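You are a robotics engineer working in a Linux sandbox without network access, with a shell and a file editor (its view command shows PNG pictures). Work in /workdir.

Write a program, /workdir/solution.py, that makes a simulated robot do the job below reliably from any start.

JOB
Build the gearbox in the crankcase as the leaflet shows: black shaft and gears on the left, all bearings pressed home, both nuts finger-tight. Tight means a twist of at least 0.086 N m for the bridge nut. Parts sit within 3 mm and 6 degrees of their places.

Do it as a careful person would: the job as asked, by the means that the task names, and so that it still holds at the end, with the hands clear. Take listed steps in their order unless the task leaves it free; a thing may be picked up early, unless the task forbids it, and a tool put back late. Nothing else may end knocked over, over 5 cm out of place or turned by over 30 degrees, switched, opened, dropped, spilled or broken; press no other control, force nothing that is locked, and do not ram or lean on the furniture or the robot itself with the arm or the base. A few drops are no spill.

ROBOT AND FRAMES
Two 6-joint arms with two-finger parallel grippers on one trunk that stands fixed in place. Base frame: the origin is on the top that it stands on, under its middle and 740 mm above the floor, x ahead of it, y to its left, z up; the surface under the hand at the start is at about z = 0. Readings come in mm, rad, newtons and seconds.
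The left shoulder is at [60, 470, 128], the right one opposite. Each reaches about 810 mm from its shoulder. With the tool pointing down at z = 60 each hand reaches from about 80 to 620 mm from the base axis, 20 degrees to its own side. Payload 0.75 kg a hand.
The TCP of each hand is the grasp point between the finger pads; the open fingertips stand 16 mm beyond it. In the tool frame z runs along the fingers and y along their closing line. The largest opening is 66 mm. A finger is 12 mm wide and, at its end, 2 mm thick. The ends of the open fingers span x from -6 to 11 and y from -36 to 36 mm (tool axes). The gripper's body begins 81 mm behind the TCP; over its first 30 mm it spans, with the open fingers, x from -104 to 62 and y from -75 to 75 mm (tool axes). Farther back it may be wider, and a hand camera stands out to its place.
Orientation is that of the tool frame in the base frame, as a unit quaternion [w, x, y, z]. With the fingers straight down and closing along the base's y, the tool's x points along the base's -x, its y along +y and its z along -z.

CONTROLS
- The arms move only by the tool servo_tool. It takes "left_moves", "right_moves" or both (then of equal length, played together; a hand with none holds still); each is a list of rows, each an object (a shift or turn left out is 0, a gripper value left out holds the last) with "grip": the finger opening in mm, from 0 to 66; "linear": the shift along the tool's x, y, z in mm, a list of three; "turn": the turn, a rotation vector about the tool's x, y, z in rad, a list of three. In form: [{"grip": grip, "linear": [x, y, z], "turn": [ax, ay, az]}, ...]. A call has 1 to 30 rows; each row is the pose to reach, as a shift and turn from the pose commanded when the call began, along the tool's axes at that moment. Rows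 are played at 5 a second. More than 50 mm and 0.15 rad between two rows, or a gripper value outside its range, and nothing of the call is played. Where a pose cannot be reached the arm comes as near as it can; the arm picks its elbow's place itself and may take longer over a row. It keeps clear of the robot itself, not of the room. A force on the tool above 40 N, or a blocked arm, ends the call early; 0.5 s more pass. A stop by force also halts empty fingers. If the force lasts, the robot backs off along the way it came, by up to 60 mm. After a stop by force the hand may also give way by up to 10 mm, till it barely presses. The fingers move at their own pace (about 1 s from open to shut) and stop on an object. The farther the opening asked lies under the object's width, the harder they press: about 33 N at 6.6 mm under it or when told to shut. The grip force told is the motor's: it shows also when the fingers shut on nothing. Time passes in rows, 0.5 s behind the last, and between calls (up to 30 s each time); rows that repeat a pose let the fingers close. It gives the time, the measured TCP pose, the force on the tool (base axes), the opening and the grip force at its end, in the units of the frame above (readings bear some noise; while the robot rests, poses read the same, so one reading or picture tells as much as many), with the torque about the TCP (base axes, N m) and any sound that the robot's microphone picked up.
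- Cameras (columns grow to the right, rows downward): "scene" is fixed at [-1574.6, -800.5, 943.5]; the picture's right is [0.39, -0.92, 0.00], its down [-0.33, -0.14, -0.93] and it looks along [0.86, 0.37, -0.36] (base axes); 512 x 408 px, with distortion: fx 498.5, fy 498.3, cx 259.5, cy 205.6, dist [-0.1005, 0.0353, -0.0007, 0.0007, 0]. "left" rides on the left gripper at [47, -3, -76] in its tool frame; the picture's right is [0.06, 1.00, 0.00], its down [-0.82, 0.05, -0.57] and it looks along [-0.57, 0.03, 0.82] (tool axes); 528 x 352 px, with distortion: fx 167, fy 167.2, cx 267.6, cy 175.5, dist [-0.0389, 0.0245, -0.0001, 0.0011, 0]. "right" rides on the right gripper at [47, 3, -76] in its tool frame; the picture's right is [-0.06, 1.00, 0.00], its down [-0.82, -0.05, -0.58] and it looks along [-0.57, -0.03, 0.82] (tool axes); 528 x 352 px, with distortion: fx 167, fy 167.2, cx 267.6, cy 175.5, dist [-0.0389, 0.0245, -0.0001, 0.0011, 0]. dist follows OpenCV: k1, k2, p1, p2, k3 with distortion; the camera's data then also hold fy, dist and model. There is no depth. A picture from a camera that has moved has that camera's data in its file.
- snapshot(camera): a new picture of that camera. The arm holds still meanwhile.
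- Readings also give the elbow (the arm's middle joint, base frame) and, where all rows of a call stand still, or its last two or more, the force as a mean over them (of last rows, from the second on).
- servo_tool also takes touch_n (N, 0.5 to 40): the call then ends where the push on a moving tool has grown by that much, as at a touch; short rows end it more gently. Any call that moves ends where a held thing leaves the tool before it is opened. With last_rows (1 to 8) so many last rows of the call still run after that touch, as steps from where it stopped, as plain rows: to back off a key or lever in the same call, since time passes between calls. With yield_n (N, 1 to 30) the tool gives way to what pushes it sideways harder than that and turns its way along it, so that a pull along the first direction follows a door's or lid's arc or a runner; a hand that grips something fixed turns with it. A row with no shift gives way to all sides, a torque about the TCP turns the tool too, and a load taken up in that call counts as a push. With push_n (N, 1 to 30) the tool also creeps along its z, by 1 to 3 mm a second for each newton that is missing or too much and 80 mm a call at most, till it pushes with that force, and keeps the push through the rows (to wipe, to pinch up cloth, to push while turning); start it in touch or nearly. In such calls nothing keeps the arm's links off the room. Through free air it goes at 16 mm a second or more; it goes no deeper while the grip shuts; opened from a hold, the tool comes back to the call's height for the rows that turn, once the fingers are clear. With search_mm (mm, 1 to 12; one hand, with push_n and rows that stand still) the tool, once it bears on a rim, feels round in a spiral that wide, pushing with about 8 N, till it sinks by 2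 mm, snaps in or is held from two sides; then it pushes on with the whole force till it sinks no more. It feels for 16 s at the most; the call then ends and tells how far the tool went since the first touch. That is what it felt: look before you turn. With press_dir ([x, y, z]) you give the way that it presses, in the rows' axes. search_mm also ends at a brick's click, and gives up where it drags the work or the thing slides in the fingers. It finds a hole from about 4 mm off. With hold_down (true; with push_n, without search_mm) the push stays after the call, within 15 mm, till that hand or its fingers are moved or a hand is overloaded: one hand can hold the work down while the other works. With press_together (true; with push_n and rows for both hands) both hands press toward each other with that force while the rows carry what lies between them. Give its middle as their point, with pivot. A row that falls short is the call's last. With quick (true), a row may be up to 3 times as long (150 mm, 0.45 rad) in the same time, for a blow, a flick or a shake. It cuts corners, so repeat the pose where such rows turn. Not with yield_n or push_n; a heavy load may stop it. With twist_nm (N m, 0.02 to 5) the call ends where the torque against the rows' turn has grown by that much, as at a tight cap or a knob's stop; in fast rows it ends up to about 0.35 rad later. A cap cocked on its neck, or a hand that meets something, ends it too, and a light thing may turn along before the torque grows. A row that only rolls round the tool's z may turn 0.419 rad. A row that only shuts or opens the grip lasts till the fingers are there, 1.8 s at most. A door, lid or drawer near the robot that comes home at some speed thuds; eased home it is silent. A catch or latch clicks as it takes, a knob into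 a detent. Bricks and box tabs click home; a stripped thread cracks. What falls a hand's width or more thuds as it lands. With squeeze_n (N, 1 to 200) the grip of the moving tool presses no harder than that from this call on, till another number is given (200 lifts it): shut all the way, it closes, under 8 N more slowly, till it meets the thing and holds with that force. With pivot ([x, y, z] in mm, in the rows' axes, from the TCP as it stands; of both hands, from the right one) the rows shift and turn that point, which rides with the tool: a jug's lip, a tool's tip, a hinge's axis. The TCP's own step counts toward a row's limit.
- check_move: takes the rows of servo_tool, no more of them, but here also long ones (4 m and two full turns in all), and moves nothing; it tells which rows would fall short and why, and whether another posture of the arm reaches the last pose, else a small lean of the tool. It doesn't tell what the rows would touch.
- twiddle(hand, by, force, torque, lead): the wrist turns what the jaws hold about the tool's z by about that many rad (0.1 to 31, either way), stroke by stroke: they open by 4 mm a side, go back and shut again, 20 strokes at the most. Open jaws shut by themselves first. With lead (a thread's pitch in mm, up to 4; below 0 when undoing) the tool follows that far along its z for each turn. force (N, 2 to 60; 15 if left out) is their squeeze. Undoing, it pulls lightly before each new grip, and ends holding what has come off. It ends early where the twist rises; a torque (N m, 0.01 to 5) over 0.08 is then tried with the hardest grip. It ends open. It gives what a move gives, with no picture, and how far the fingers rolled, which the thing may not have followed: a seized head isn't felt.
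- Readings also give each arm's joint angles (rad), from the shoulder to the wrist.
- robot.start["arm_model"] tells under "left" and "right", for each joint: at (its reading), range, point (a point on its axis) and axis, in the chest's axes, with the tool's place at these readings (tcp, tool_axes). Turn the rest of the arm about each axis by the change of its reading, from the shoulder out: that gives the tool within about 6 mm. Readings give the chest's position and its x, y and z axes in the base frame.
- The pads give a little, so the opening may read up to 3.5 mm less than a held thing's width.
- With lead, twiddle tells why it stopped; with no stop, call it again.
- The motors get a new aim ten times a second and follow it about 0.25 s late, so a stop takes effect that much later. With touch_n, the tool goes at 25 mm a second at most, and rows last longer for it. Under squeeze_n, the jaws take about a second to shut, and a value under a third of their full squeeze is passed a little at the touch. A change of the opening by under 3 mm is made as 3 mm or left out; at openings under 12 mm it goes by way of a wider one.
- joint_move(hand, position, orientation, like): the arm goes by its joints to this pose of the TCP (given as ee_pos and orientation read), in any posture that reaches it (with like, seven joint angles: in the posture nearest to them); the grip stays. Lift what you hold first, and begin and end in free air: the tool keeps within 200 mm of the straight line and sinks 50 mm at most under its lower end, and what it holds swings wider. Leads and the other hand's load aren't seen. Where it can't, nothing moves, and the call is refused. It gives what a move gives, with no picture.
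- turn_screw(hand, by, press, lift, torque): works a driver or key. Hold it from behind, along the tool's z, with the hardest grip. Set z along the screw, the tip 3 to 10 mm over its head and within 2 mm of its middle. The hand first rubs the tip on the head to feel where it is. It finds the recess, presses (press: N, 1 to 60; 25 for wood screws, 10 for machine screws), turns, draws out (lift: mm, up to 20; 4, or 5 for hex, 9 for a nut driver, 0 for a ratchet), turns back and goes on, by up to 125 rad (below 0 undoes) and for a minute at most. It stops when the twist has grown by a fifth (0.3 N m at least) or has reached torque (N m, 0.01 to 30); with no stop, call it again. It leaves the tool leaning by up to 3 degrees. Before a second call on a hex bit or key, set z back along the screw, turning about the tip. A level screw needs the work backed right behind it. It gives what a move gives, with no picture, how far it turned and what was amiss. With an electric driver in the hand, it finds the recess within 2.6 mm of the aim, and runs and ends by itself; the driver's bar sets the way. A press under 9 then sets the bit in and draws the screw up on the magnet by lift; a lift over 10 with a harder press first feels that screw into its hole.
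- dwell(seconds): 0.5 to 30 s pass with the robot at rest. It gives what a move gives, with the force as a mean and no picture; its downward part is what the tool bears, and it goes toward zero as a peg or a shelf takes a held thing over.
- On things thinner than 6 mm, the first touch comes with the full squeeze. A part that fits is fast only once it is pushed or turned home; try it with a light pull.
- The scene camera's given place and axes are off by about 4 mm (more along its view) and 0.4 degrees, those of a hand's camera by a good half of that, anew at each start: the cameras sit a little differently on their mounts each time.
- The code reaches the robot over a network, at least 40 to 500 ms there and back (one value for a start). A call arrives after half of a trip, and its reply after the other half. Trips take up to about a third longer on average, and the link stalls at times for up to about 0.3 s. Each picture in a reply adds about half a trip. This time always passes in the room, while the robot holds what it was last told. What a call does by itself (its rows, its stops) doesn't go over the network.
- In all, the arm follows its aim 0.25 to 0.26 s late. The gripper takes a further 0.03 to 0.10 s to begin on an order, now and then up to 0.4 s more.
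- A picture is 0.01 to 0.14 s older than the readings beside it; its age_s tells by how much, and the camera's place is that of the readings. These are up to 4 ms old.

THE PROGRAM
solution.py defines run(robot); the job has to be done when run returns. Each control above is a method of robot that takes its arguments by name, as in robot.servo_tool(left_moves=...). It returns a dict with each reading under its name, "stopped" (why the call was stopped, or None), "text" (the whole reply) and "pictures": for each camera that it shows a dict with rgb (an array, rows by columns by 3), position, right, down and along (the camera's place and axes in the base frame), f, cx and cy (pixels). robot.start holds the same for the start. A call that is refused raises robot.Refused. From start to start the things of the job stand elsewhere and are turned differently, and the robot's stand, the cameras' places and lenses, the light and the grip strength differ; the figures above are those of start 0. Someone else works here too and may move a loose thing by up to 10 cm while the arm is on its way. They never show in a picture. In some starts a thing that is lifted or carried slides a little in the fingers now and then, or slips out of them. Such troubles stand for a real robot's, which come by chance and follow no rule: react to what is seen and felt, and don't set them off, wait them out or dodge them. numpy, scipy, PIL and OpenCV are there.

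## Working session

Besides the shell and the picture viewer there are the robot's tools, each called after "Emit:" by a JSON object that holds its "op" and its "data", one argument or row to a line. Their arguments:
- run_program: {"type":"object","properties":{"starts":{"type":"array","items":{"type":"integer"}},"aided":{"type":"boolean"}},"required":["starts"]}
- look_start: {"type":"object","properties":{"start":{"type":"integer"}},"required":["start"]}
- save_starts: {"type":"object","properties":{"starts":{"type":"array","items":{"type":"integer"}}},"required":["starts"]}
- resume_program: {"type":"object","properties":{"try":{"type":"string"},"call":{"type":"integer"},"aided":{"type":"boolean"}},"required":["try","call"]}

Start 0 reads:
t: 0.0
left_ee_pos: [396.3, 470.8, 260.6]
left_orientation: [-0.007, 0.001, 1.0, -0.001]
left_wrist_force: [-0.4, 0.6, -0.6]
left_torque: [0.0, 0.02, 0.01]
left_gripper_width: 65.9
left_grasp_force: 0.1
left_joint angles: [-0.003, -0.063, 0.0, 1.536, 0.002, 1.684, -0.005]
left_elbow: [100.9, 470.0, 431.1]
right_ee_pos: [378.8, -309.9, 266.1]
right_orientation: [-0.006, -0.001, 1.0, -0.004]
right_wrist_force: [0.0, 0.2, -0.1]
right_torque: [0.01, 0.0, -0.02]
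right_gripper_width: 65.9
right_grasp_force: 0.2
right_joint angles: [0.466, 0.009, 0.0, 1.435, 0.0, 1.712, 0.463]
right_elbow: [116.0, -442.1, 428.1]
chest position: [0.1, -0.2, 128.1]
chest axes: [[1.0, 0.0, 0.0], [0.0, 1.0, 0.0], [0.0, 0.0, 1.0]]
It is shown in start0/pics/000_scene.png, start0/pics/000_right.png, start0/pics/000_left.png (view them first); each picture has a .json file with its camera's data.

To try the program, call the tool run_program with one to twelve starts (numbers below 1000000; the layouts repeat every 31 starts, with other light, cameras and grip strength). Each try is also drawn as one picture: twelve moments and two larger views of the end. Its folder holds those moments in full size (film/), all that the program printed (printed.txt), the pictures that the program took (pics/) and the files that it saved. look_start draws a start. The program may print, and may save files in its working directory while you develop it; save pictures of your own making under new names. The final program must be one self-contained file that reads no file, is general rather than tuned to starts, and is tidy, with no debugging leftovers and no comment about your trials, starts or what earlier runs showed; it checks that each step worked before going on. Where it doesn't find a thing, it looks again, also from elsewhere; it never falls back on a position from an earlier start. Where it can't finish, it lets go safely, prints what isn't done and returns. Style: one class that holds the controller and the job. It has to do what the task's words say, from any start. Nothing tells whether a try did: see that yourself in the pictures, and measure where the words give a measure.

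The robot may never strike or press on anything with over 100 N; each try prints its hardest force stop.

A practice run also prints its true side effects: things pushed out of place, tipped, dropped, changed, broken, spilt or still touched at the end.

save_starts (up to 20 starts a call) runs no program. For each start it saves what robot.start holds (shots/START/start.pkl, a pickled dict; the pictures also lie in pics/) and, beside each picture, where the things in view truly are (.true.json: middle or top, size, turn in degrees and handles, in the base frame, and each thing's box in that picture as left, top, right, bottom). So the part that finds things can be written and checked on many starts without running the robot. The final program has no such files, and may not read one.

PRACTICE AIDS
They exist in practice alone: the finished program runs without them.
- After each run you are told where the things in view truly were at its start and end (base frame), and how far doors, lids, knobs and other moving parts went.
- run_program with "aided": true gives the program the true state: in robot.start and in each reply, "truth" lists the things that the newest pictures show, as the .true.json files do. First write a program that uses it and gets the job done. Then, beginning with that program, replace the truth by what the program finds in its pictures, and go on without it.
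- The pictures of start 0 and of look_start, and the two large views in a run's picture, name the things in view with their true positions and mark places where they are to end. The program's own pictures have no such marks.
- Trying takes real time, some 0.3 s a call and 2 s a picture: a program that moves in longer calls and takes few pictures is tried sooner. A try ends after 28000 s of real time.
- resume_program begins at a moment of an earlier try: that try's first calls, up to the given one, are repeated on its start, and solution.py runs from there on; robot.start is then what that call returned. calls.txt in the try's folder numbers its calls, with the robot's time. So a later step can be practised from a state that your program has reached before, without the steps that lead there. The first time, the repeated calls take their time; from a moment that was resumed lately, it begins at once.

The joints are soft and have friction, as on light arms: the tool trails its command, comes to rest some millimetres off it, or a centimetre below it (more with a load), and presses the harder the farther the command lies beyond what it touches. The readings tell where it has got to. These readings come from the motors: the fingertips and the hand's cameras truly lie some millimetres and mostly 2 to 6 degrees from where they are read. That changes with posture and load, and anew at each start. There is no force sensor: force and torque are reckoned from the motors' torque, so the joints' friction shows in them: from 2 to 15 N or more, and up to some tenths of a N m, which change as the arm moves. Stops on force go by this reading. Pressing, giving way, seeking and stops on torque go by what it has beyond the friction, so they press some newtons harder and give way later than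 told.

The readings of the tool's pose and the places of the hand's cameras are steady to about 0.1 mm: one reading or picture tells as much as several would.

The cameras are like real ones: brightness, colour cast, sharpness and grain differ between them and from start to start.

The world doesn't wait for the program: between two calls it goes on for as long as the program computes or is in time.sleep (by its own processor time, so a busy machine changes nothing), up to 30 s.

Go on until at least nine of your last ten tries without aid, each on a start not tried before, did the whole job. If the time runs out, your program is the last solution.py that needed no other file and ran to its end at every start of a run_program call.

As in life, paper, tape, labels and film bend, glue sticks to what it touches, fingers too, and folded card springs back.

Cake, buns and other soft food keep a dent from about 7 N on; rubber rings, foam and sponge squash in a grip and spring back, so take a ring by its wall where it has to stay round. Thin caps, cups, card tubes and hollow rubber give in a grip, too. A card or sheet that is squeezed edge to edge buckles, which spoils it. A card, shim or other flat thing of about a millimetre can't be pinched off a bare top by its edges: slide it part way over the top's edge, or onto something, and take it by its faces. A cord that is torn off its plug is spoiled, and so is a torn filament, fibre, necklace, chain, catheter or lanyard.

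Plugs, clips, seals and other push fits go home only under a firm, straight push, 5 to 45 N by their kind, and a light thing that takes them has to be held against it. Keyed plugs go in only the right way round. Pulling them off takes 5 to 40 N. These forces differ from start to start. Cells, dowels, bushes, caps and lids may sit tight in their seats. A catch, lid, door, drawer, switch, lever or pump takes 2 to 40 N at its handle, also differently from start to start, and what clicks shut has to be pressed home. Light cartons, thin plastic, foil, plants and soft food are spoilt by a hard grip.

```bash
cd /workdir; ls -laR . | head -50; cat start0/pics/*.json; nproc; free -g; python3 --version
```

```text
.:
total 16
drwxr-xr-x  4 agent agent 4096 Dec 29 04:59 .
drwxr-xr-x 22 root  root  4096 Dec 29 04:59 ..
drwxr-xr-x  2 agent agent 4096 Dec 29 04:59 pics
drwxr-xr-x  3 agent agent 4096 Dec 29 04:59 start0

./pics:
total 8
drwxr-xr-x 2 agent agent 4096 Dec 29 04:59 .
drwxr-xr-x 4 agent agent 4096 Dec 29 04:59 ..

./start0:
total 12
drwxr-xr-x 3 agent agent 4096 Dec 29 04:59 .
drwxr-xr-x 4 agent agent 4096 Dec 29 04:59 ..
drwxr-xr-x 2 agent agent 4096 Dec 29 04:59 pics

./start0/pics:
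total 788
drwxr-xr-x 2 agent agent   4096 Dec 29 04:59 .
drwxr-xr-x 3 agent agent   4096 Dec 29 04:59 ..
-rw-r--r-- 1 agent agent    274 Jan  1  1970 000_left.json
-rw-r--r-- 1 agent agent 239473 Jan  1  1970 000_left.png
-rw-r--r-- 1 agent agent    276 Jan  1  1970 000_right.json
-rw-r--r-- 1 agent agent 243780 Jan  1  1970 000_right.png
-rw-r--r-- 1 agent agent    275 Jan  1  1970 000_scene.json
-rw-r--r-- 1 agent agent 295109 Jan  1  1970 000_scene.png
{"position": [349.9, 468.1, 336.3], "right": [-0.0574, 0.9983, -0.0022], "down": [0.826, 0.0487, 0.5615], "along": [0.5607, 0.0304, -0.8274], "f": 167.0, "cx": 267.6, "cy": 175.5, "fy": 167.2, "dist": [-0.0389, 0.0245, -0.0001, 0.0011, 0], "model": "radial", "age_s": 0.132}{"position": [333.3, -306.1, 342.8], "right": [0.0582, 0.9983, -0.0099], "down": [0.8246, -0.0424, 0.5641], "along": [0.5627, -0.041, -0.8256], "f": 167.0, "cx": 267.6, "cy": 175.5, "fy": 167.2, "dist": [-0.0389, 0.0245, -0.0001, 0.0011, 0], "model": "radial", "age_s": 0.127}{"position": [-1574.6, -800.5, 943.5], "right": [0.3946, -0.9188, 0.0], "down": [-0.3317, -0.1424, -0.9326], "along": [0.8569, 0.368, -0.361], "f": 498.5, "cx": 259.5, "cy": 205.6, "fy": 498.3, "dist": [-0.1005, 0.0353, -0.0007, 0.0007, 0], "model": "radial", "age_s": 0.126}2
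               total        used        free      shared  buff/cache   available
Mem:               3           0           3           0           0           3
Swap:              0           0           0
Python 3.13.15
```

View /workdir/start0/pics/000_scene.png

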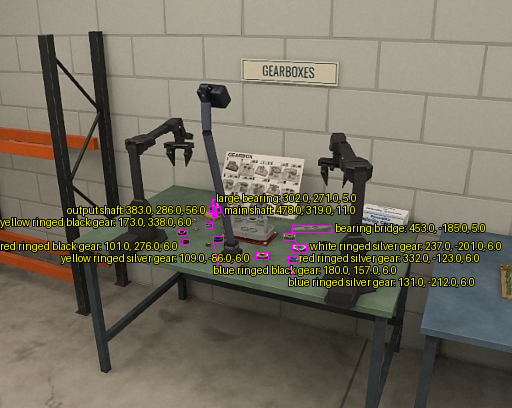

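View /workdir/start0/pics/000_right.png

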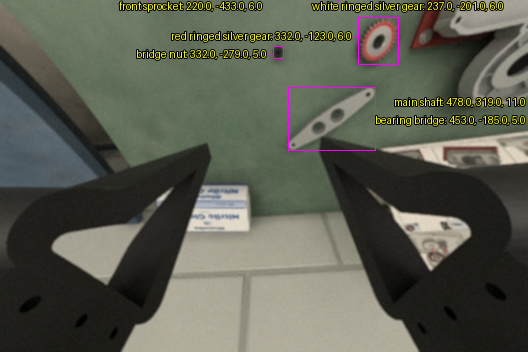

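View /workdir/start0/pics/000_left.png

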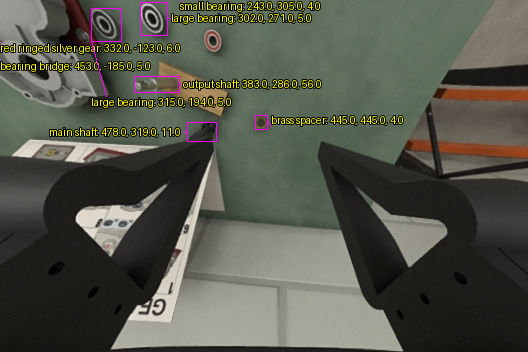

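Emit:
{"op": "save_starts", "data": {
  "starts": [0,1,2,3,4,5,6,7,8,9,10,11,12,13,14,15,16,17,18,19]
}}

```text
shots/0: start.pkl, pics/000_scene.true.json, pics/000_right.true.json, pics/000_left.true.json
shots/1: start.pkl, pics/000_scene.true.json, pics/000_right.true.json, pics/000_left.true.json
shots/2: start.pkl, pics/000_scene.true.json, pics/000_right.true.json, pics/000_left.true.json
shots/3: start.pkl, pics/000_scene.true.json, pics/000_right.true.json, pics/000_left.true.json
shots/4: start.pkl, pics/000_scene.true.json, pics/000_right.true.json, pics/000_left.true.json
shots/5: start.pkl, pics/000_scene.true.json, pics/000_right.true.json, pics/000_left.true.json
shots/6: start.pkl, pics/000_scene.true.json, pics/000_right.true.json, pics/000_left.true.json
shots/7: start.pkl, pics/000_scene.true.json, pics/000_right.true.json, pics/000_left.true.json
shots/8: start.pkl, pics/000_scene.true.json, pics/000_right.true.json, pics/000_left.true.json
shots/9: start.pkl, pics/000_scene.true.json, pics/000_right.true.json, pics/000_left.true.json
shots/10: start.pkl, pics/000_scene.true.json, pics/000_right.true.json, pics/000_left.true.json
shots/11: start.pkl, pics/000_scene.true.json, pics/000_right.true.json, pics/000_left.true.json
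shots/12: start.pkl, pics/000_scene.true.json, pics/000_right.true.json, pics/000_left.true.json
shots/13: start.pkl, pics/000_scene.true.json, pics/000_right.true.json, pics/000_left.true.json
shots/14: start.pkl, pics/000_scene.true.json, pics/000_right.true.json, pics/000_left.true.json
shots/15: start.pkl, pics/000_scene.true.json, pics/000_right.true.json, pics/000_left.true.json
shots/16: start.pkl, pics/000_scene.true.json, pics/000_right.true.json, pics/000_left.true.json
shots/17: start.pkl, pics/000_scene.true.json, pics/000_right.true.json, pics/000_left.true.json
shots/18: start.pkl, pics/000_scene.true.json, pics/000_right.true.json, pics/000_left.true.json
shots/19: start.pkl, pics/000_scene.true.json, pics/000_right.true.json, pics/000_left.true.json
```

Emit:
{"op": "look_start", "data": {
  "start": 1
}}

```text
t: 0.0
left_ee_pos: [396.3, 469.4, 261.4]
left_orientation: [-0.007, 0.0, 1.0, 0.001]
left_wrist_force: [-0.3, 0.0, -0.1]
left_torque: [0.01, 0.02, 0.0]
left_gripper_width: 66.0
left_grasp_force: 0.1
left_joint angles: [0.003, -0.063, 0.0, 1.534, -0.002, 1.686, 0.002]
left_elbow: [100.8, 470.0, 431.0]
right_ee_pos: [398.5, -422.9, 267.0]
right_orientation: [-0.006, -0.001, 1.0, -0.001]
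right_wrist_force: [0.2, -0.2, 0.4]
right_torque: [0.02, 0.03, -0.01]
right_gripper_width: 66.0
right_grasp_force: 0.1
right_joint angles: [0.138, -0.044, 0.0, 1.492, 0.0, 1.705, 0.134]
right_elbow: [106.1, -464.0, 430.0]
chest position: [0.1, -0.0, 128.1]
chest axes: [[1.0, 0.0, 0.0], [0.0, 1.0, 0.0], [0.0, 0.0, 1.0]]
pictures: runs/002_start1/pics/000_scene.png, runs/002_start1/pics/000_right.png, runs/002_start1/pics/000_left.png
```

```bash
cd /workdir; ls -R shots/0; cat shots/0/pics/*.true.json; python3 -c "
import pickle
d=pickle.load(open('shots/0/start.pkl','rb'))
for k,v in d.items():
    if k=='pictures':
        for c,p in v.items():
            print(c,{a:(b.shape if a=='rgb' else b) for a,b in p.items()})
    else: print(k,repr(v))
"; pip list 2>/dev/null
```

```text
shots/0:
pics
start.pkl

shots/0/pics:
000_left.json
000_left.png
000_left.true.json
000_right.json
000_right.png
000_right.true.json
000_scene.json
000_scene.png
000_scene.true.json
{"time_s": 0.0, "things": [{"name": "main shaft", "centre": [478.0, 319.0, 11.0], "size": [28.0, 27.0, 83.0], "yaw": -140.0, "tilt": 97, "foot_top_z": [-12.0, 34.0], "box": [187, 122, 216, 141]}, {"name": "output shaft", "centre": [383.0, 286.0, 56.0], "size": [21.0, 21.0, 97.0], "yaw": -110.0, "tilt": 0, "foot_top_z": [7.0, 104.0], "box": [134, 76, 179, 92]}, {"name": "white ringed silver gear", "centre": [237.0, -201.0, 6.0], "size": [61.0, 61.0, 12.0], "yaw": -66.0, "tilt": 0, "foot_top_z": [0.0, 12.0]}, {"name": "red ringed black gear", "centre": [101.0, 276.0, 6.0], "size": [35.0, 34.0, 12.0], "yaw": -24.0, "tilt": 0, "foot_top_z": [0.0, 12.0]}, {"name": "red ringed silver gear", "centre": [332.0, -123.0, 6.0], "size": [54.0, 54.0, 12.0], "yaw": 61.0, "tilt": 0, "foot_top_z": [0.0, 12.0], "box": [-176, -25,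 -136, 9]}, {"name": "yellow ringed black gear", "centre": [173.0, 338.0, 6.0], "size": [40.0, 40.0, 12.0], "yaw": -66.0, "tilt": 0, "foot_top_z": [0.0, 12.0]}, {"name": "yellow ringed silver gear", "centre": [109.0, -86.0, 6.0], "size": [49.0, 49.0, 12.0], "yaw": 36.0, "tilt": 0, "foot_top_z": [0.0, 12.0]}, {"name": "blue ringed black gear", "centre": [180.0, 157.0, 6.0], "size": [45.0, 45.0, 12.0], "yaw": -98.0, "tilt": 0, "foot_top_z": [0.0, 12.0]}, {"name": "blue ringed silver gear", "centre": [131.0, -212.0, 6.0], "size": [43.0, 44.0, 12.0], "yaw": 152.0, "tilt": 0, "foot_top_z": [0.0, 12.0]}, {"name": "brass spacer", "centre": [445.0, 445.0, 4.0], "size": [24.0, 24.0, 8.0], "yaw": 50.0, "tilt": 0, "foot_top_z": [0.0, 8.0], "box": [255, 115, 267, 129]}, {"name": "bearing bridge", "centre": [453.0, -185.0, 5.0], "size": [186.0, 41.0, 10.0], "yaw": -56.0, "tilt": 0, "foot_top_z": [0.0, 10.0], "box": [-153, 41, -49, 120]}, {"name": "front sprocket", "centre": [220.0, -433.0, 6.0], "size": [59.0, 59.0, 12.0], "yaw": -29.0, "tilt": 0, "foot_top_z": [0.0, 12.0]}, {"name": "large bearing", "centre": [315.0, 194.0, 5.0], "size": [32.0, 32.0, 10.0], "yaw": -180.0, "tilt": 0, "foot_top_z": [0.0, 10.0], "box": [91, 8, 121, 41]}, {"name": "large bearing", "centre": [302.0, 271.0, 5.0], "size": [32.0, 32.0, 10.0], "yaw": -106.0, "tilt": 0, "foot_top_z": [0.0, 10.0], "box": [140, 2, 167, 35]}, {"name": "small bearing", "centre": [243.0, 305.0, 4.0], "size": [28.0, 28.0, 8.0], "yaw": 94.0, "tilt": 0, "foot_top_z": [0.0, 8.0], "box": [149, -53, 176, -23]}, {"name": "bridge nut", "centre": [332.0, -279.0, 5.0], "size": [17.0, 17.0, 10.0], "yaw": -106.0, "tilt": 0, "foot_top_z": [0.0, 10.0]}]}{"time_s": 0.0, "things": [{"name": "main shaft", "centre": [478.0, 319.0, 11.0], "size": [28.0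, 27.0, 83.0], "yaw": -140.0, "tilt": 97, "foot_top_z": [-12.0, 34.0], "box": [577, 81, 681, 124]}, {"name": "output shaft", "centre": [383.0, 286.0, 56.0], "size": [21.0, 21.0, 97.0], "yaw": -110.0, "tilt": 0, "foot_top_z": [7.0, 104.0]}, {"name": "white ringed silver gear", "centre": [237.0, -201.0, 6.0], "size": [61.0, 61.0, 12.0], "yaw": -66.0, "tilt": 0, "foot_top_z": [0.0, 12.0], "box": [312, -51, 365, -12]}, {"name": "red ringed black gear", "centre": [101.0, 276.0, 6.0], "size": [35.0, 34.0, 12.0], "yaw": -24.0, "tilt": 0, "foot_top_z": [0.0, 12.0]}, {"name": "red ringed silver gear", "centre": [332.0, -123.0, 6.0], "size": [54.0, 54.0, 12.0], "yaw": 61.0, "tilt": 0, "foot_top_z": [0.0, 12.0], "box": [358, 17, 398, 64]}, {"name": "yellow ringed black gear", "centre": [173.0, 338.0, 6.0], "size": [40.0, 40.0, 12.0], "yaw": -66.0, "tilt": 0, "foot_top_z": [0.0, 12.0]}, {"name": "yellow ringed silver gear", "centre": [109.0, -86.0, 6.0], "size": [49.0, 49.0, 12.0], "yaw": 36.0, "tilt": 0, "foot_top_z": [0.0, 12.0]}, {"name": "blue ringed black gear", "centre": [180.0, 157.0, 6.0], "size": [45.0, 45.0, 12.0], "yaw": -98.0, "tilt": 0, "foot_top_z": [0.0, 12.0]}, {"name": "blue ringed silver gear", "centre": [131.0, -212.0, 6.0], "size": [43.0, 44.0, 12.0], "yaw": 152.0, "tilt": 0, "foot_top_z": [0.0, 12.0]}, {"name": "brass spacer", "centre": [445.0, 445.0, 4.0], "size": [24.0, 24.0, 8.0], "yaw": 50.0, "tilt": 0, "foot_top_z": [0.0, 8.0]}, {"name": "bearing bridge", "centre": [453.0, -185.0, 5.0], "size": [186.0, 41.0, 10.0], "yaw": -56.0, "tilt": 0, "foot_top_z": [0.0, 10.0], "box": [288, 87, 375, 150]}, {"name": "front sprocket", "centre": [220.0, -433.0, 6.0], "size": [59.0, 59.0, 12.0], "yaw": -29.0, "tilt": 0, "foot_top_z": [0.0, 12.0], "box": [119, -57, 177, -14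]}, {"name": "large bearing", "centre": [315.0, 194.0, 5.0], "size": [32.0, 32.0, 10.0], "yaw": -180.0, "tilt": 0, "foot_top_z": [0.0, 10.0]}, {"name": "large bearing", "centre": [302.0, 271.0, 5.0], "size": [32.0, 32.0, 10.0], "yaw": -106.0, "tilt": 0, "foot_top_z": [0.0, 10.0]}, {"name": "small bearing", "centre": [243.0, 305.0, 4.0], "size": [28.0, 28.0, 8.0], "yaw": 94.0, "tilt": 0, "foot_top_z": [0.0, 8.0]}, {"name": "bridge nut", "centre": [332.0, -279.0, 5.0], "size": [17.0, 17.0, 10.0], "yaw": -106.0, "tilt": 0, "foot_top_z": [0.0, 10.0], "box": [273, 46, 283, 58]}]}{"time_s": 0.0, "things": [{"name": "main shaft", "centre": [478.0, 319.0, 11.0], "size": [28.0, 27.0, 83.0], "yaw": -140.0, "tilt": 97, "foot_top_z": [-12.0, 34.0], "box": [209, 206, 220, 212]}, {"name": "output shaft", "centre": [383.0, 286.0, 56.0], "size": [21.0, 21.0, 97.0], "yaw": -110.0, "tilt": 0, "foot_top_z": [7.0, 104.0], "box": [212, 199, 216, 217]}, {"name": "white ringed silver gear", "centre": [237.0, -201.0, 6.0], "size": [61.0, 61.0, 12.0], "yaw": -66.0, "tilt": 0, "foot_top_z": [0.0, 12.0], "box": [292, 244, 306, 252]}, {"name": "red ringed black gear", "centre": [101.0, 276.0, 6.0], "size": [35.0, 34.0, 12.0], "yaw": -24.0, "tilt": 0, "foot_top_z": [0.0, 12.0], "box": [182, 239, 189, 244]}, {"name": "red ringed silver gear", "centre": [332.0, -123.0, 6.0], "size": [54.0, 54.0, 12.0], "yaw": 61.0, "tilt": 0, "foot_top_z": [0.0, 12.0], "box": [283, 233, 295, 240]}, {"name": "yellow ringed black gear", "centre": [173.0, 338.0, 6.0], "size": [40.0, 40.0, 12.0], "yaw": -66.0, "tilt": 0, "foot_top_z": [0.0, 12.0], "box": [177, 230, 187, 235]}, {"name": "yellow ringed silver gear", "centre": [109.0, -86.0, 6.0], "size": [49.0, 49.0, 12.0], "yaw": 36.0, "tilt": 0, "foot_top_z": [0.0, 12.0],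 "box": [256, 252, 268, 259]}, {"name": "blue ringed black gear", "centre": [180.0, 157.0, 6.0], "size": [45.0, 45.0, 12.0], "yaw": -98.0, "tilt": 0, "foot_top_z": [0.0, 12.0], "box": [213, 236, 223, 242]}, {"name": "blue ringed silver gear", "centre": [131.0, -212.0, 6.0], "size": [43.0, 44.0, 12.0], "yaw": 152.0, "tilt": 0, "foot_top_z": [0.0, 12.0], "box": [288, 256, 299, 262]}, {"name": "brass spacer", "centre": [445.0, 445.0, 4.0], "size": [24.0, 24.0, 8.0], "yaw": 50.0, "tilt": 0, "foot_top_z": [0.0, 8.0]}, {"name": "bearing bridge", "centre": [453.0, -185.0, 5.0], "size": [186.0, 41.0, 10.0], "yaw": -56.0, "tilt": 0, "foot_top_z": [0.0, 10.0], "box": [292, 225, 331, 232]}, {"name": "front sprocket", "centre": [220.0, -433.0, 6.0], "size": [59.0, 59.0, 12.0], "yaw": -29.0, "tilt": 0, "foot_top_z": [0.0, 12.0]}, {"name": "large bearing", "centre": [315.0, 194.0, 5.0], "size": [32.0, 32.0, 10.0], "yaw": -180.0, "tilt": 0, "foot_top_z": [0.0, 10.0]}, {"name": "large bearing", "centre": [302.0, 271.0, 5.0], "size": [32.0, 32.0, 10.0], "yaw": -106.0, "tilt": 0, "foot_top_z": [0.0, 10.0], "box": [205, 223, 212, 228]}, {"name": "small bearing", "centre": [243.0, 305.0, 4.0], "size": [28.0, 28.0, 8.0], "yaw": 94.0, "tilt": 0, "foot_top_z": [0.0, 8.0]}, {"name": "bridge nut", "centre": [332.0, -279.0, 5.0], "size": [17.0, 17.0, 10.0], "yaw": -106.0, "tilt": 0, "foot_top_z": [0.0, 10.0]}]}stopped None
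text 't: 0.0\nleft_ee_pos: [396.3, 470.8, 260.6]\nleft_orientation: [-0.007, 0.001, 1.0, -0.001]\nleft_wrist_force: [-0.4, 0.6, -0.6]\nleft_torque: [0.0, 0.02, 0.01]\nleft_gripper_width: 65.9\nleft_grasp_force: 0.1\nleft_joint angles: [-0.003, -0.063, 0.0, 1.536, 0.002, 1.684, -0.005]\nleft_elbow: [100.9, 470.0, 431.1]\nright_ee_pos: [378.8, -309.9, 266.1]\nright_orientation: [-0.006, -0.001, 1.0, -0.004]\nright_wrist_force: [0.0, 0.2, -0.1]\nright_torque: [0.01, 0.0, -0.02]\nright_gripper_width: 65.9\nright_grasp_force: 0.2\nright_joint angles: [0.466, 0.009, 0.0, 1.435, 0.0, 1.712, 0.463]\nright_elbow: [116.0, -442.1, 428.1]\nchest position: [0.1, -0.2, 128.1]\nchest axes: [[1.0, 0.0, 0.0], [0.0, 1.0, 0.0], [0.0, 0.0, 1.0]]'
t 0.0
left_ee_pos [396.3, 470.8, 260.6]
left_orientation [-0.007, 0.001, 1.0, -0.001]
left_wrist_force [-0.4, 0.6, -0.6]
left_torque [0.0, 0.02, 0.01]
left_gripper_width 65.9
left_grasp_force 0.1
left_joint angles [-0.003, -0.063, 0.0, 1.536, 0.002, 1.684, -0.005]
left_elbow [100.9, 470.0, 431.1]
right_ee_pos [378.8, -309.9, 266.1]
right_orientation [-0.006, -0.001, 1.0, -0.004]
right_wrist_force [0.0, 0.2, -0.1]
right_torque [0.01, 0.0, -0.02]
right_gripper_width 65.9
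right_grasp_force 0.2
right_joint angles [0.466, 0.009, 0.0, 1.435, 0.0, 1.712, 0.463]
right_elbow [116.0, -442.1, 428.1]
chest position [0.1, -0.2, 128.1]
chest axes [[1.0, 0.0, 0.0], [0.0, 1.0, 0.0], [0.0, 0.0, 1.0]]
scene {'position': array([-1574.6,  -800.5,   943.5]), 'right': array([ 0.3946, -0.9188,  0.    ]), 'down': array([-0.3317, -0.1424, -0.9326]), 'along': array([ 0.8569,  0.368 , -0.361 ]), 'f': 498.5, 'cx': 259.5, 'cy': 205.6, 'fy': 498.3, 'dist': array([-0.1005,  0.0353, -0.0007,  0.0007,  0.    ]), 'model': 'radial', 'age_s': 0.126, 'rgb': (408, 512, 3)}
right {'position': array([ 333.3, -306.1,  342.8]), 'right': array([ 0.0582,  0.9983, -0.0099]), 'down': array([ 0.8246, -0.0424,  0.5641]), 'along': array([ 0.5627, -0.041 , -0.8256]), 'f': 167.0, 'cx': 267.6, 'cy': 175.5, 'fy': 167.2, 'dist': array([-0.0389,  0.0245, -0.0001,  0.0011,  0.    ]), 'model': 'radial', 'age_s': 0.127, 'rgb': (352, 528, 3)}
left {'position': array([349.9, 468.1, 336.3]), 'right': array([-0.0574,  0.9983, -0.0022]), 'down': array([0.826 , 0.0487, 0.5615]), 'along': array([ 0.5607,  0.0304, -0.8274]), 'f': 167.0, 'cx': 267.6, 'cy': 175.5, 'fy': 167.2, 'dist': array([-0.0389,  0.0245, -0.0001,  0.0011,  0.    ]), 'model': 'radial', 'age_s': 0.132, 'rgb': (352, 528, 3)}
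arm_model {'left': {'at': [-0.00332, -0.06283, 0.0, 1.53606, 0.00157, 1.68354, -0.00576], 'range': [[-3.05433, 3.05433], [-1.81514, 1.22173], [0.0, 0.0], [0.03491, 3.10669], [-3.05433, 3.05433], [-1.8326, 2.19911], [-3.05433, 3.05433]], 'point': [[60.0, 470.0, -48.0], [60.0, 470.0, 0.0], [60.0, 470.0, 0.0], [100.6, 470.1, 303.2], [299.6, 470.8, 322.7], [399.2, 471.2, 332.4], [397.6, 471.0, 227.7]], 'axis': [[0.0, 0.0, -1.0], [-0.0034, 1.0, 0.0], [0.0, 0.0, 0.0], [-0.0034, 1.0, 0.0], [-0.9952, -0.0034, -0.0974], [-0.0032, 1.0, -0.0015], [0.0153, 0.0016, 0.9999]], 'slides': [False, False, False, False, False, False, False], 'tcp': [396.2, 470.8, 132.7], 'tool_axes': [[-0.9999, 0.0017, 0.0145], [0.0017, 1.0, -0.0016], [-0.0145, -0.0016, -0.9999]]}, 'right': {'at': [0.46565, 0.00873, 0.0, 1.43466, -0.0007, 1.71304, 0.46286], 'range': [[-3.05433, 3.05433], [-1.81514, 1.22173], [0.0, 0.0], [0.03491, 3.10669], [-3.05433, 3.05433], [-1.8326, 2.19911], [-3.05433, 3.05433]], 'point': [[60.0, -470.0, -48.0], [60.0, -470.0, 0.0], [60.0, -470.0, 0.0], [115.5, -442.1, 299.5], [292.8, -353.0, 324.9], [381.4, -308.5, 337.7], [380.1, -309.2, 232.9]], 'axis': [[0.0, 0.0, 1.0], [-0.4491, 0.8935, 0.0], [0.0, 0.0, 0.0], [-0.4491, 0.8935, 0.0], [0.8862, 0.4454, 0.1272], [-0.449, 0.8935, -0.0007], [-0.0128, -0.0072, -0.9999]], 'slides': [False, False, False, False, False, False, False], 'tcp': [378.9, -309.9, 137.9], 'tool_axes': [[-0.9999, -0.002, 0.012], [-0.0021, 1.0, -0.0072], [-0.012, -0.0072, -0.9999]]}}
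```

View /workdir/runs/002_start1/pics/000_scene.png

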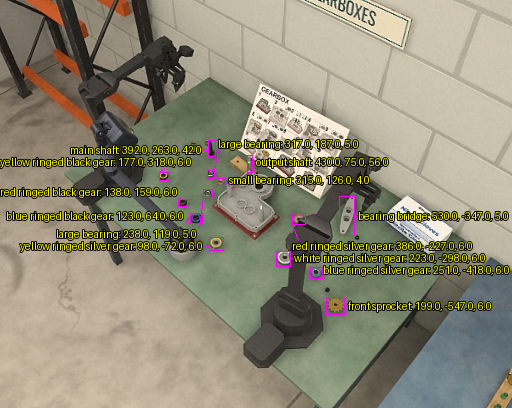

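View /workdir/v/scenes0.png

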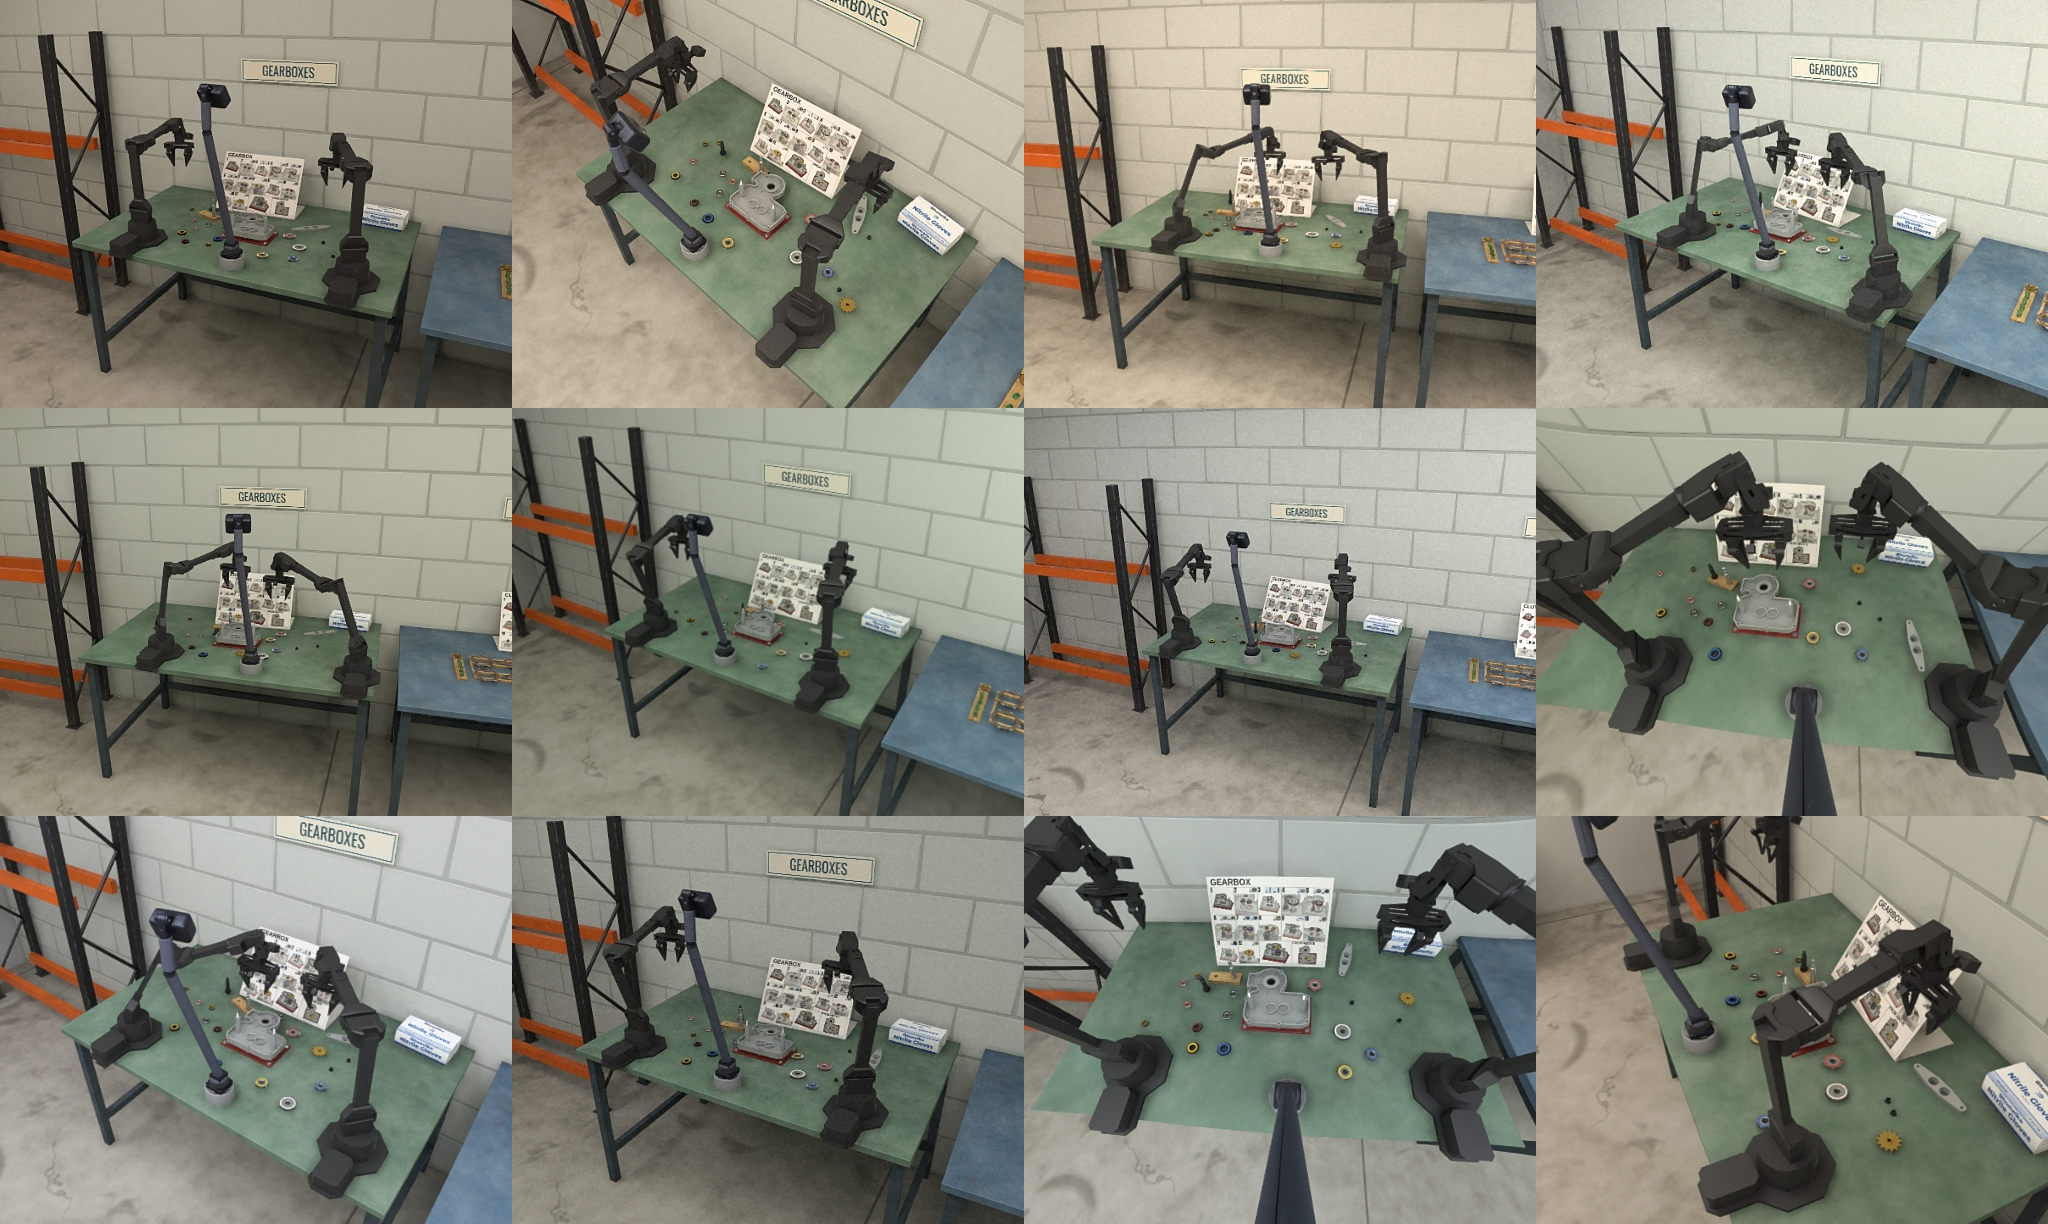

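```bash
cd /workdir; cat > lst.py <<'E'
import json,sys,glob
for s in sys.argv[1:]:
    th={}
    for c in ['scene','left','right']:
        for t in json.load(open(f'shots/{s}/pics/000_{c}.true.json'))['things']:
            th[(t['name'],tuple(t['centre']))]=t
    print('--',s)
    for t in th.values():
        print('  ',t['name'],t['centre'],t['size'],t['yaw'],t['tilt'],t['foot_top_z'],{k:v for k,v in t.items() if k not in('name','centre','size','yaw','tilt','foot_top_z','box')} or '')
E
python3 lst.py 1 7 10; python3 - <<'E'
import json,collections
d=collections.defaultdict(list)
for s in range(20):
    for t in json.load(open(f'/workdir/shots/{s}/pics/000_scene.true.json'))['things']:
        d[t['name']].append(t)
import numpy as np
for k,v in d.items():
    c=np.array([t['centre'] for t in v]);print(k,len(v),c.min(0),c.max(0),set(tuple(t['size']) for t in v),sorted(set(t['tilt'] for t in v)))
for s in range(20):
    print(s,[(t['name'],t['centre'],t['tilt'],t['yaw']) for t in json.load(open(f'/workdir/shots/{s}/pics/000_scene.true.json'))['things'] if 'shaft' in t['name']])
E
```

```text
-- 1
   main shaft [392.0, 263.0, 42.0] [28.0, 27.0, 83.0] 76.0 0 [0.0, 84.0] 
   output shaft [430.0, 75.0, 56.0] [21.0, 21.0, 97.0] -93.0 0 [7.0, 104.0] 
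   white ringed silver gear [223.0, -298.0, 6.0] [61.0, 61.0, 12.0] -30.0 0 [0.0, 12.0] 
   red ringed black gear [138.0, 159.0, 6.0] [35.0, 34.0, 12.0] 148.0 0 [0.0, 12.0] 
   red ringed silver gear [386.0, -227.0, 6.0] [54.0, 54.0, 12.0] 167.0 0 [0.0, 12.0] 
   yellow ringed black gear [177.0, 318.0, 6.0] [40.0, 40.0, 12.0] -81.0 0 [0.0, 12.0] 
   yellow ringed silver gear [98.0, -72.0, 6.0] [49.0, 49.0, 12.0] -90.0 0 [0.0, 12.0] 
   blue ringed black gear [123.0, 64.0, 6.0] [45.0, 45.0, 12.0] 171.0 0 [0.0, 12.0] 
   blue ringed silver gear [251.0, -418.0, 6.0] [43.0, 44.0, 12.0] 129.0 0 [0.0, 12.0] 
   brass spacer [428.0, 323.0, 4.0] [24.0, 24.0, 8.0] -95.0 0 [0.0, 8.0] 
   brass spacer [382.0, 363.0, 4.0] [24.0, 24.0, 8.0] 3.0 0 [0.0, 8.0] 
   bearing bridge [530.0, -347.0, 5.0] [186.0, 41.0, 10.0] -155.0 0 [0.0, 10.0] 
   front sprocket [199.0, -547.0, 6.0] [59.0, 59.0, 12.0] -92.0 0 [0.0, 12.0] 
   large bearing [238.0, 119.0, 5.0] [32.0, 32.0, 10.0] -27.0 0 [0.0, 10.0] 
   large bearing [317.0, 187.0, 5.0] [32.0, 32.0, 10.0] -96.0 0 [0.0, 10.0] 
   small bearing [315.0, 126.0, 4.0] [28.0, 28.0, 8.0] -117.0 0 [0.0, 8.0] 
-- 7
   main shaft [427.0, 387.0, 49.0] [28.0, 27.0, 83.0] -109.0 0 [7.0, 91.0] 
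   output shaft [405.0, 320.0, 56.0] [21.0, 21.0, 97.0] -109.0 0 [7.0, 104.0] 
   white ringed silver gear [255.0, -113.0, 6.0] [61.0, 61.0, 12.0] -100.0 0 [0.0, 12.0] 
   red ringed black gear [235.0, 356.0, 6.0] [35.0, 34.0, 12.0] 57.0 0 [0.0, 12.0] 
   red ringed silver gear [439.0, 14.0, 6.0] [54.0, 54.0, 12.0] 131.0 0 [0.0, 12.0] 
   yellow ringed black gear [251.0, 546.0, 6.0] [40.0, 40.0, 12.0] 176.0 0 [0.0, 12.0] 
   yellow ringed silver gear [212.0, -13.0, 6.0] [49.0, 49.0, 12.0] -67.0 0 [0.0, 12.0] 
   blue ringed black gear [121.0, 296.0, 6.0] [45.0, 45.0, 12.0] -53.0 0 [0.0, 12.0] 
   blue ringed silver gear [167.0, -174.0, 6.0] [43.0, 44.0, 12.0] -172.0 0 [0.0, 12.0] 
   brass spacer [477.0, 503.0, 4.0] [24.0, 24.0, 8.0] 61.0 0 [0.0, 8.0] 
   bearing bridge [220.0, -355.0, 5.0] [186.0, 41.0, 10.0] -176.0 0 [0.0, 10.0] 
   front sprocket [541.0, -181.0, 6.0] [59.0, 59.0, 12.0] -100.0 0 [0.0, 12.0] 
   large bearing [308.0, 330.0, 5.0] [32.0, 32.0, 10.0] -32.0 0 [0.0, 10.0] 
   large bearing [265.0, 419.0, 5.0] [32.0, 32.0, 10.0] -112.0 0 [0.0, 10.0] 
   small bearing [321.0, 455.0, 4.0] [28.0, 28.0, 8.0] 3.0 0 [0.0, 8.0] 
   bridge nut [372.0, -176.0, 5.0] [17.0, 17.0, 10.0] 149.0 0 [0.0, 10.0] 
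-- 10
   main shaft [354.0, 311.0, 42.0] [28.0, 27.0, 83.0] 119.0 0 [0.0, 84.0] 
   output shaft [412.0, 221.0, 56.0] [21.0, 21.0, 97.0] -92.0 0 [7.0, 104.0] 
   white ringed silver gear [219.0, -167.0, 6.0] [61.0, 61.0, 12.0] -88.0 0 [0.0, 12.0] 
   red ringed black gear [204.0, 312.0, 6.0] [35.0, 34.0, 12.0] 91.0 0 [0.0, 12.0] 
   red ringed silver gear [401.0, -78.0, 6.0] [54.0, 54.0, 12.0] -102.0 0 [0.0, 12.0] 
   yellow ringed black gear [131.0, 308.0, 6.0] [40.0, 40.0, 12.0] 60.0 0 [0.0, 12.0] 
   yellow ringed silver gear [86.0, -167.0, 6.0] [49.0, 49.0, 12.0] -108.0 0 [0.0, 12.0] 
   blue ringed black gear [135.0, 206.0, 6.0] [45.0, 45.0, 12.0] -47.0 0 [0.0, 12.0] 
   blue ringed silver gear [147.0, -255.0, 6.0] [43.0, 44.0, 12.0] -17.0 0 [0.0, 12.0] 
   brass spacer [420.0, 367.0, 4.0] [24.0, 24.0, 8.0] 89.0 0 [0.0, 8.0] 
   brass spacer [208.0, 503.0, 4.0] [24.0, 24.0, 8.0] 165.0 0 [0.0, 8.0] 
   bearing bridge [541.0, -202.0, 5.0] [186.0, 41.0, 10.0] 165.0 0 [0.0, 10.0] 
   front sprocket [368.0, -415.0, 6.0] [59.0, 59.0, 12.0] -142.0 0 [0.0, 12.0] 
   large bearing [345.0, 212.0, 5.0] [32.0, 32.0, 10.0] -71.0 0 [0.0, 10.0] 
   large bearing [256.0, 221.0, 5.0] [32.0, 32.0, 10.0] 83.0 0 [0.0, 10.0] 
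   small bearing [292.0, 371.0, 4.0] [28.0, 28.0, 8.0] -73.0 0 [0.0, 8.0] 
main shaft 19 [248. 130.  11.] [565. 411.  49.] {(28.0, 27.0, 83.0)} [0, 82, 97]
output shaft 20 [378.  31.  56.] [467. 331.  56.] {(21.0, 21.0, 97.0)} [0]
white ringed silver gear 20 [  25. -376.    6.] [335. -14.   6.] {(61.0, 61.0, 12.0)} [0]
red ringed black gear 20 [91. 16.  6.] [265. 379.   6.] {(35.0, 34.0, 12.0)} [0]
red ringed silver gear 20 [ 264. -295.    6.] [439.  94.   6.] {(54.0, 54.0, 12.0)} [0]
yellow ringed black gear 20 [ 46. 198.   6.] [280. 595.   6.] {(40.0, 40.0, 12.0)} [0]
yellow ringed silver gear 20 [  86. -291.    6.] [338.  12.   6.] {(49.0, 49.0, 12.0)} [0]
blue ringed black gear 19 [ 54. -75.   6.] [223. 300.   6.] {(45.0, 45.0, 12.0)} [0]
blue ringed silver gear 20 [  19. -423.    6.] [296. -66.   6.] {(43.0, 44.0, 12.0)} [0]
brass spacer 31 [144. -29.   4.] [518. 641.   4.] {(24.0, 24.0, 8.0)} [0]
bearing bridge 20 [ 157. -640.    5.] [ 557. -109.    5.] {(186.0, 41.0, 10.0)} [0]
front sprocket 20 [ 127. -547.    6.] [541.  91.   6.] {(59.0, 59.0, 12.0)} [0]
large bearing 40 [164. -19.   5.] [475. 425.   5.] {(32.0, 32.0, 10.0)} [0]
small bearing 22 [191. 126.   4.] [458. 455.   4.] {(28.0, 28.0, 8.0)} [0]
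bridge nut 9 [ 177. -404.    5.] [ 437. -156.    5.] {(17.0, 17.0, 10.0)} [0]
0 [('main shaft', [478.0, 319.0, 11.0], 97, -140.0), ('output shaft', [383.0, 286.0, 56.0], 0, -110.0)]
1 [('main shaft', [392.0, 263.0, 42.0], 0, 76.0), ('output shaft', [430.0, 75.0, 56.0], 0, -93.0)]
2 [('main shaft', [565.0, 411.0, 42.0], 0, -143.0), ('output shaft', [412.0, 331.0, 56.0], 0, -88.0)]
3 [('main shaft', [464.0, 393.0, 42.0], 0, -98.0), ('output shaft', [403.0, 274.0, 56.0], 0, -94.0)]
4 [('main shaft', [342.0, 293.0, 17.0], 82, -79.0), ('output shaft', [434.0, 242.0, 56.0], 0, -84.0)]
5 [('main shaft', [384.0, 158.0, 42.0], 0, 69.0), ('output shaft', [456.0, 80.0, 56.0], 0, -87.0)]
6 [('main shaft', [338.0, 130.0, 42.0], 0, 59.0), ('output shaft', [436.0, 142.0, 56.0], 0, -78.0)]
7 [('main shaft', [427.0, 387.0, 49.0], 0, -109.0), ('output shaft', [405.0, 320.0, 56.0], 0, -109.0)]
8 [('main shaft', [486.0, 348.0, 42.0], 0, -43.0), ('output shaft', [431.0, 199.0, 56.0], 0, -110.0)]
9 [('main shaft', [458.0, 228.0, 42.0], 0, 139.0), ('output shaft', [400.0, 192.0, 56.0], 0, -85.0)]
10 [('main shaft', [354.0, 311.0, 42.0], 0, 119.0), ('output shaft', [412.0, 221.0, 56.0], 0, -92.0)]
11 [('main shaft', [397.0, 170.0, 49.0], 0, -91.0), ('output shaft', [396.0, 100.0, 56.0], 0, -91.0)]
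12 [('main shaft', [513.0, 306.0, 42.0], 0, -141.0), ('output shaft', [379.0, 249.0, 56.0], 0, -93.0)]
13 [('main shaft', [405.0, 359.0, 49.0], 0, -97.0), ('output shaft', [397.0, 289.0, 56.0], 0, -97.0)]
14 [('main shaft', [458.0, 136.0, 42.0], 0, -152.0), ('output shaft', [406.0, 35.0, 56.0], 0, -90.0)]
15 [('main shaft', [407.0, 408.0, 11.0], 97, -155.0), ('output shaft', [378.0, 238.0, 56.0], 0, -84.0)]
16 [('main shaft', [403.0, 176.0, 42.0], 0, -81.0), ('output shaft', [467.0, 31.0, 56.0], 0, -57.0)]
17 [('main shaft', [248.0, 165.0, 42.0], 0, -170.0), ('output shaft', [406.0, 132.0, 56.0], 0, -90.0)]
18 [('output shaft', [391.0, 252.0, 56.0], 0, -85.0)]
19 [('main shaft', [556.0, 163.0, 42.0], 0, -100.0), ('output shaft', [391.0, 178.0, 56.0], 0, -93.0)]
```

```bash
cd /workdir; python3 -c "
from PIL import Image
for s in (7,10):
  im=Image.open(f'shots/{s}/pics/000_scene.png').crop((90,40,420,290)); im.resize((330*5,250*5),Image.LANCZOS).save(f'v/s{s}.png')
"
```

```text
(no output)
```

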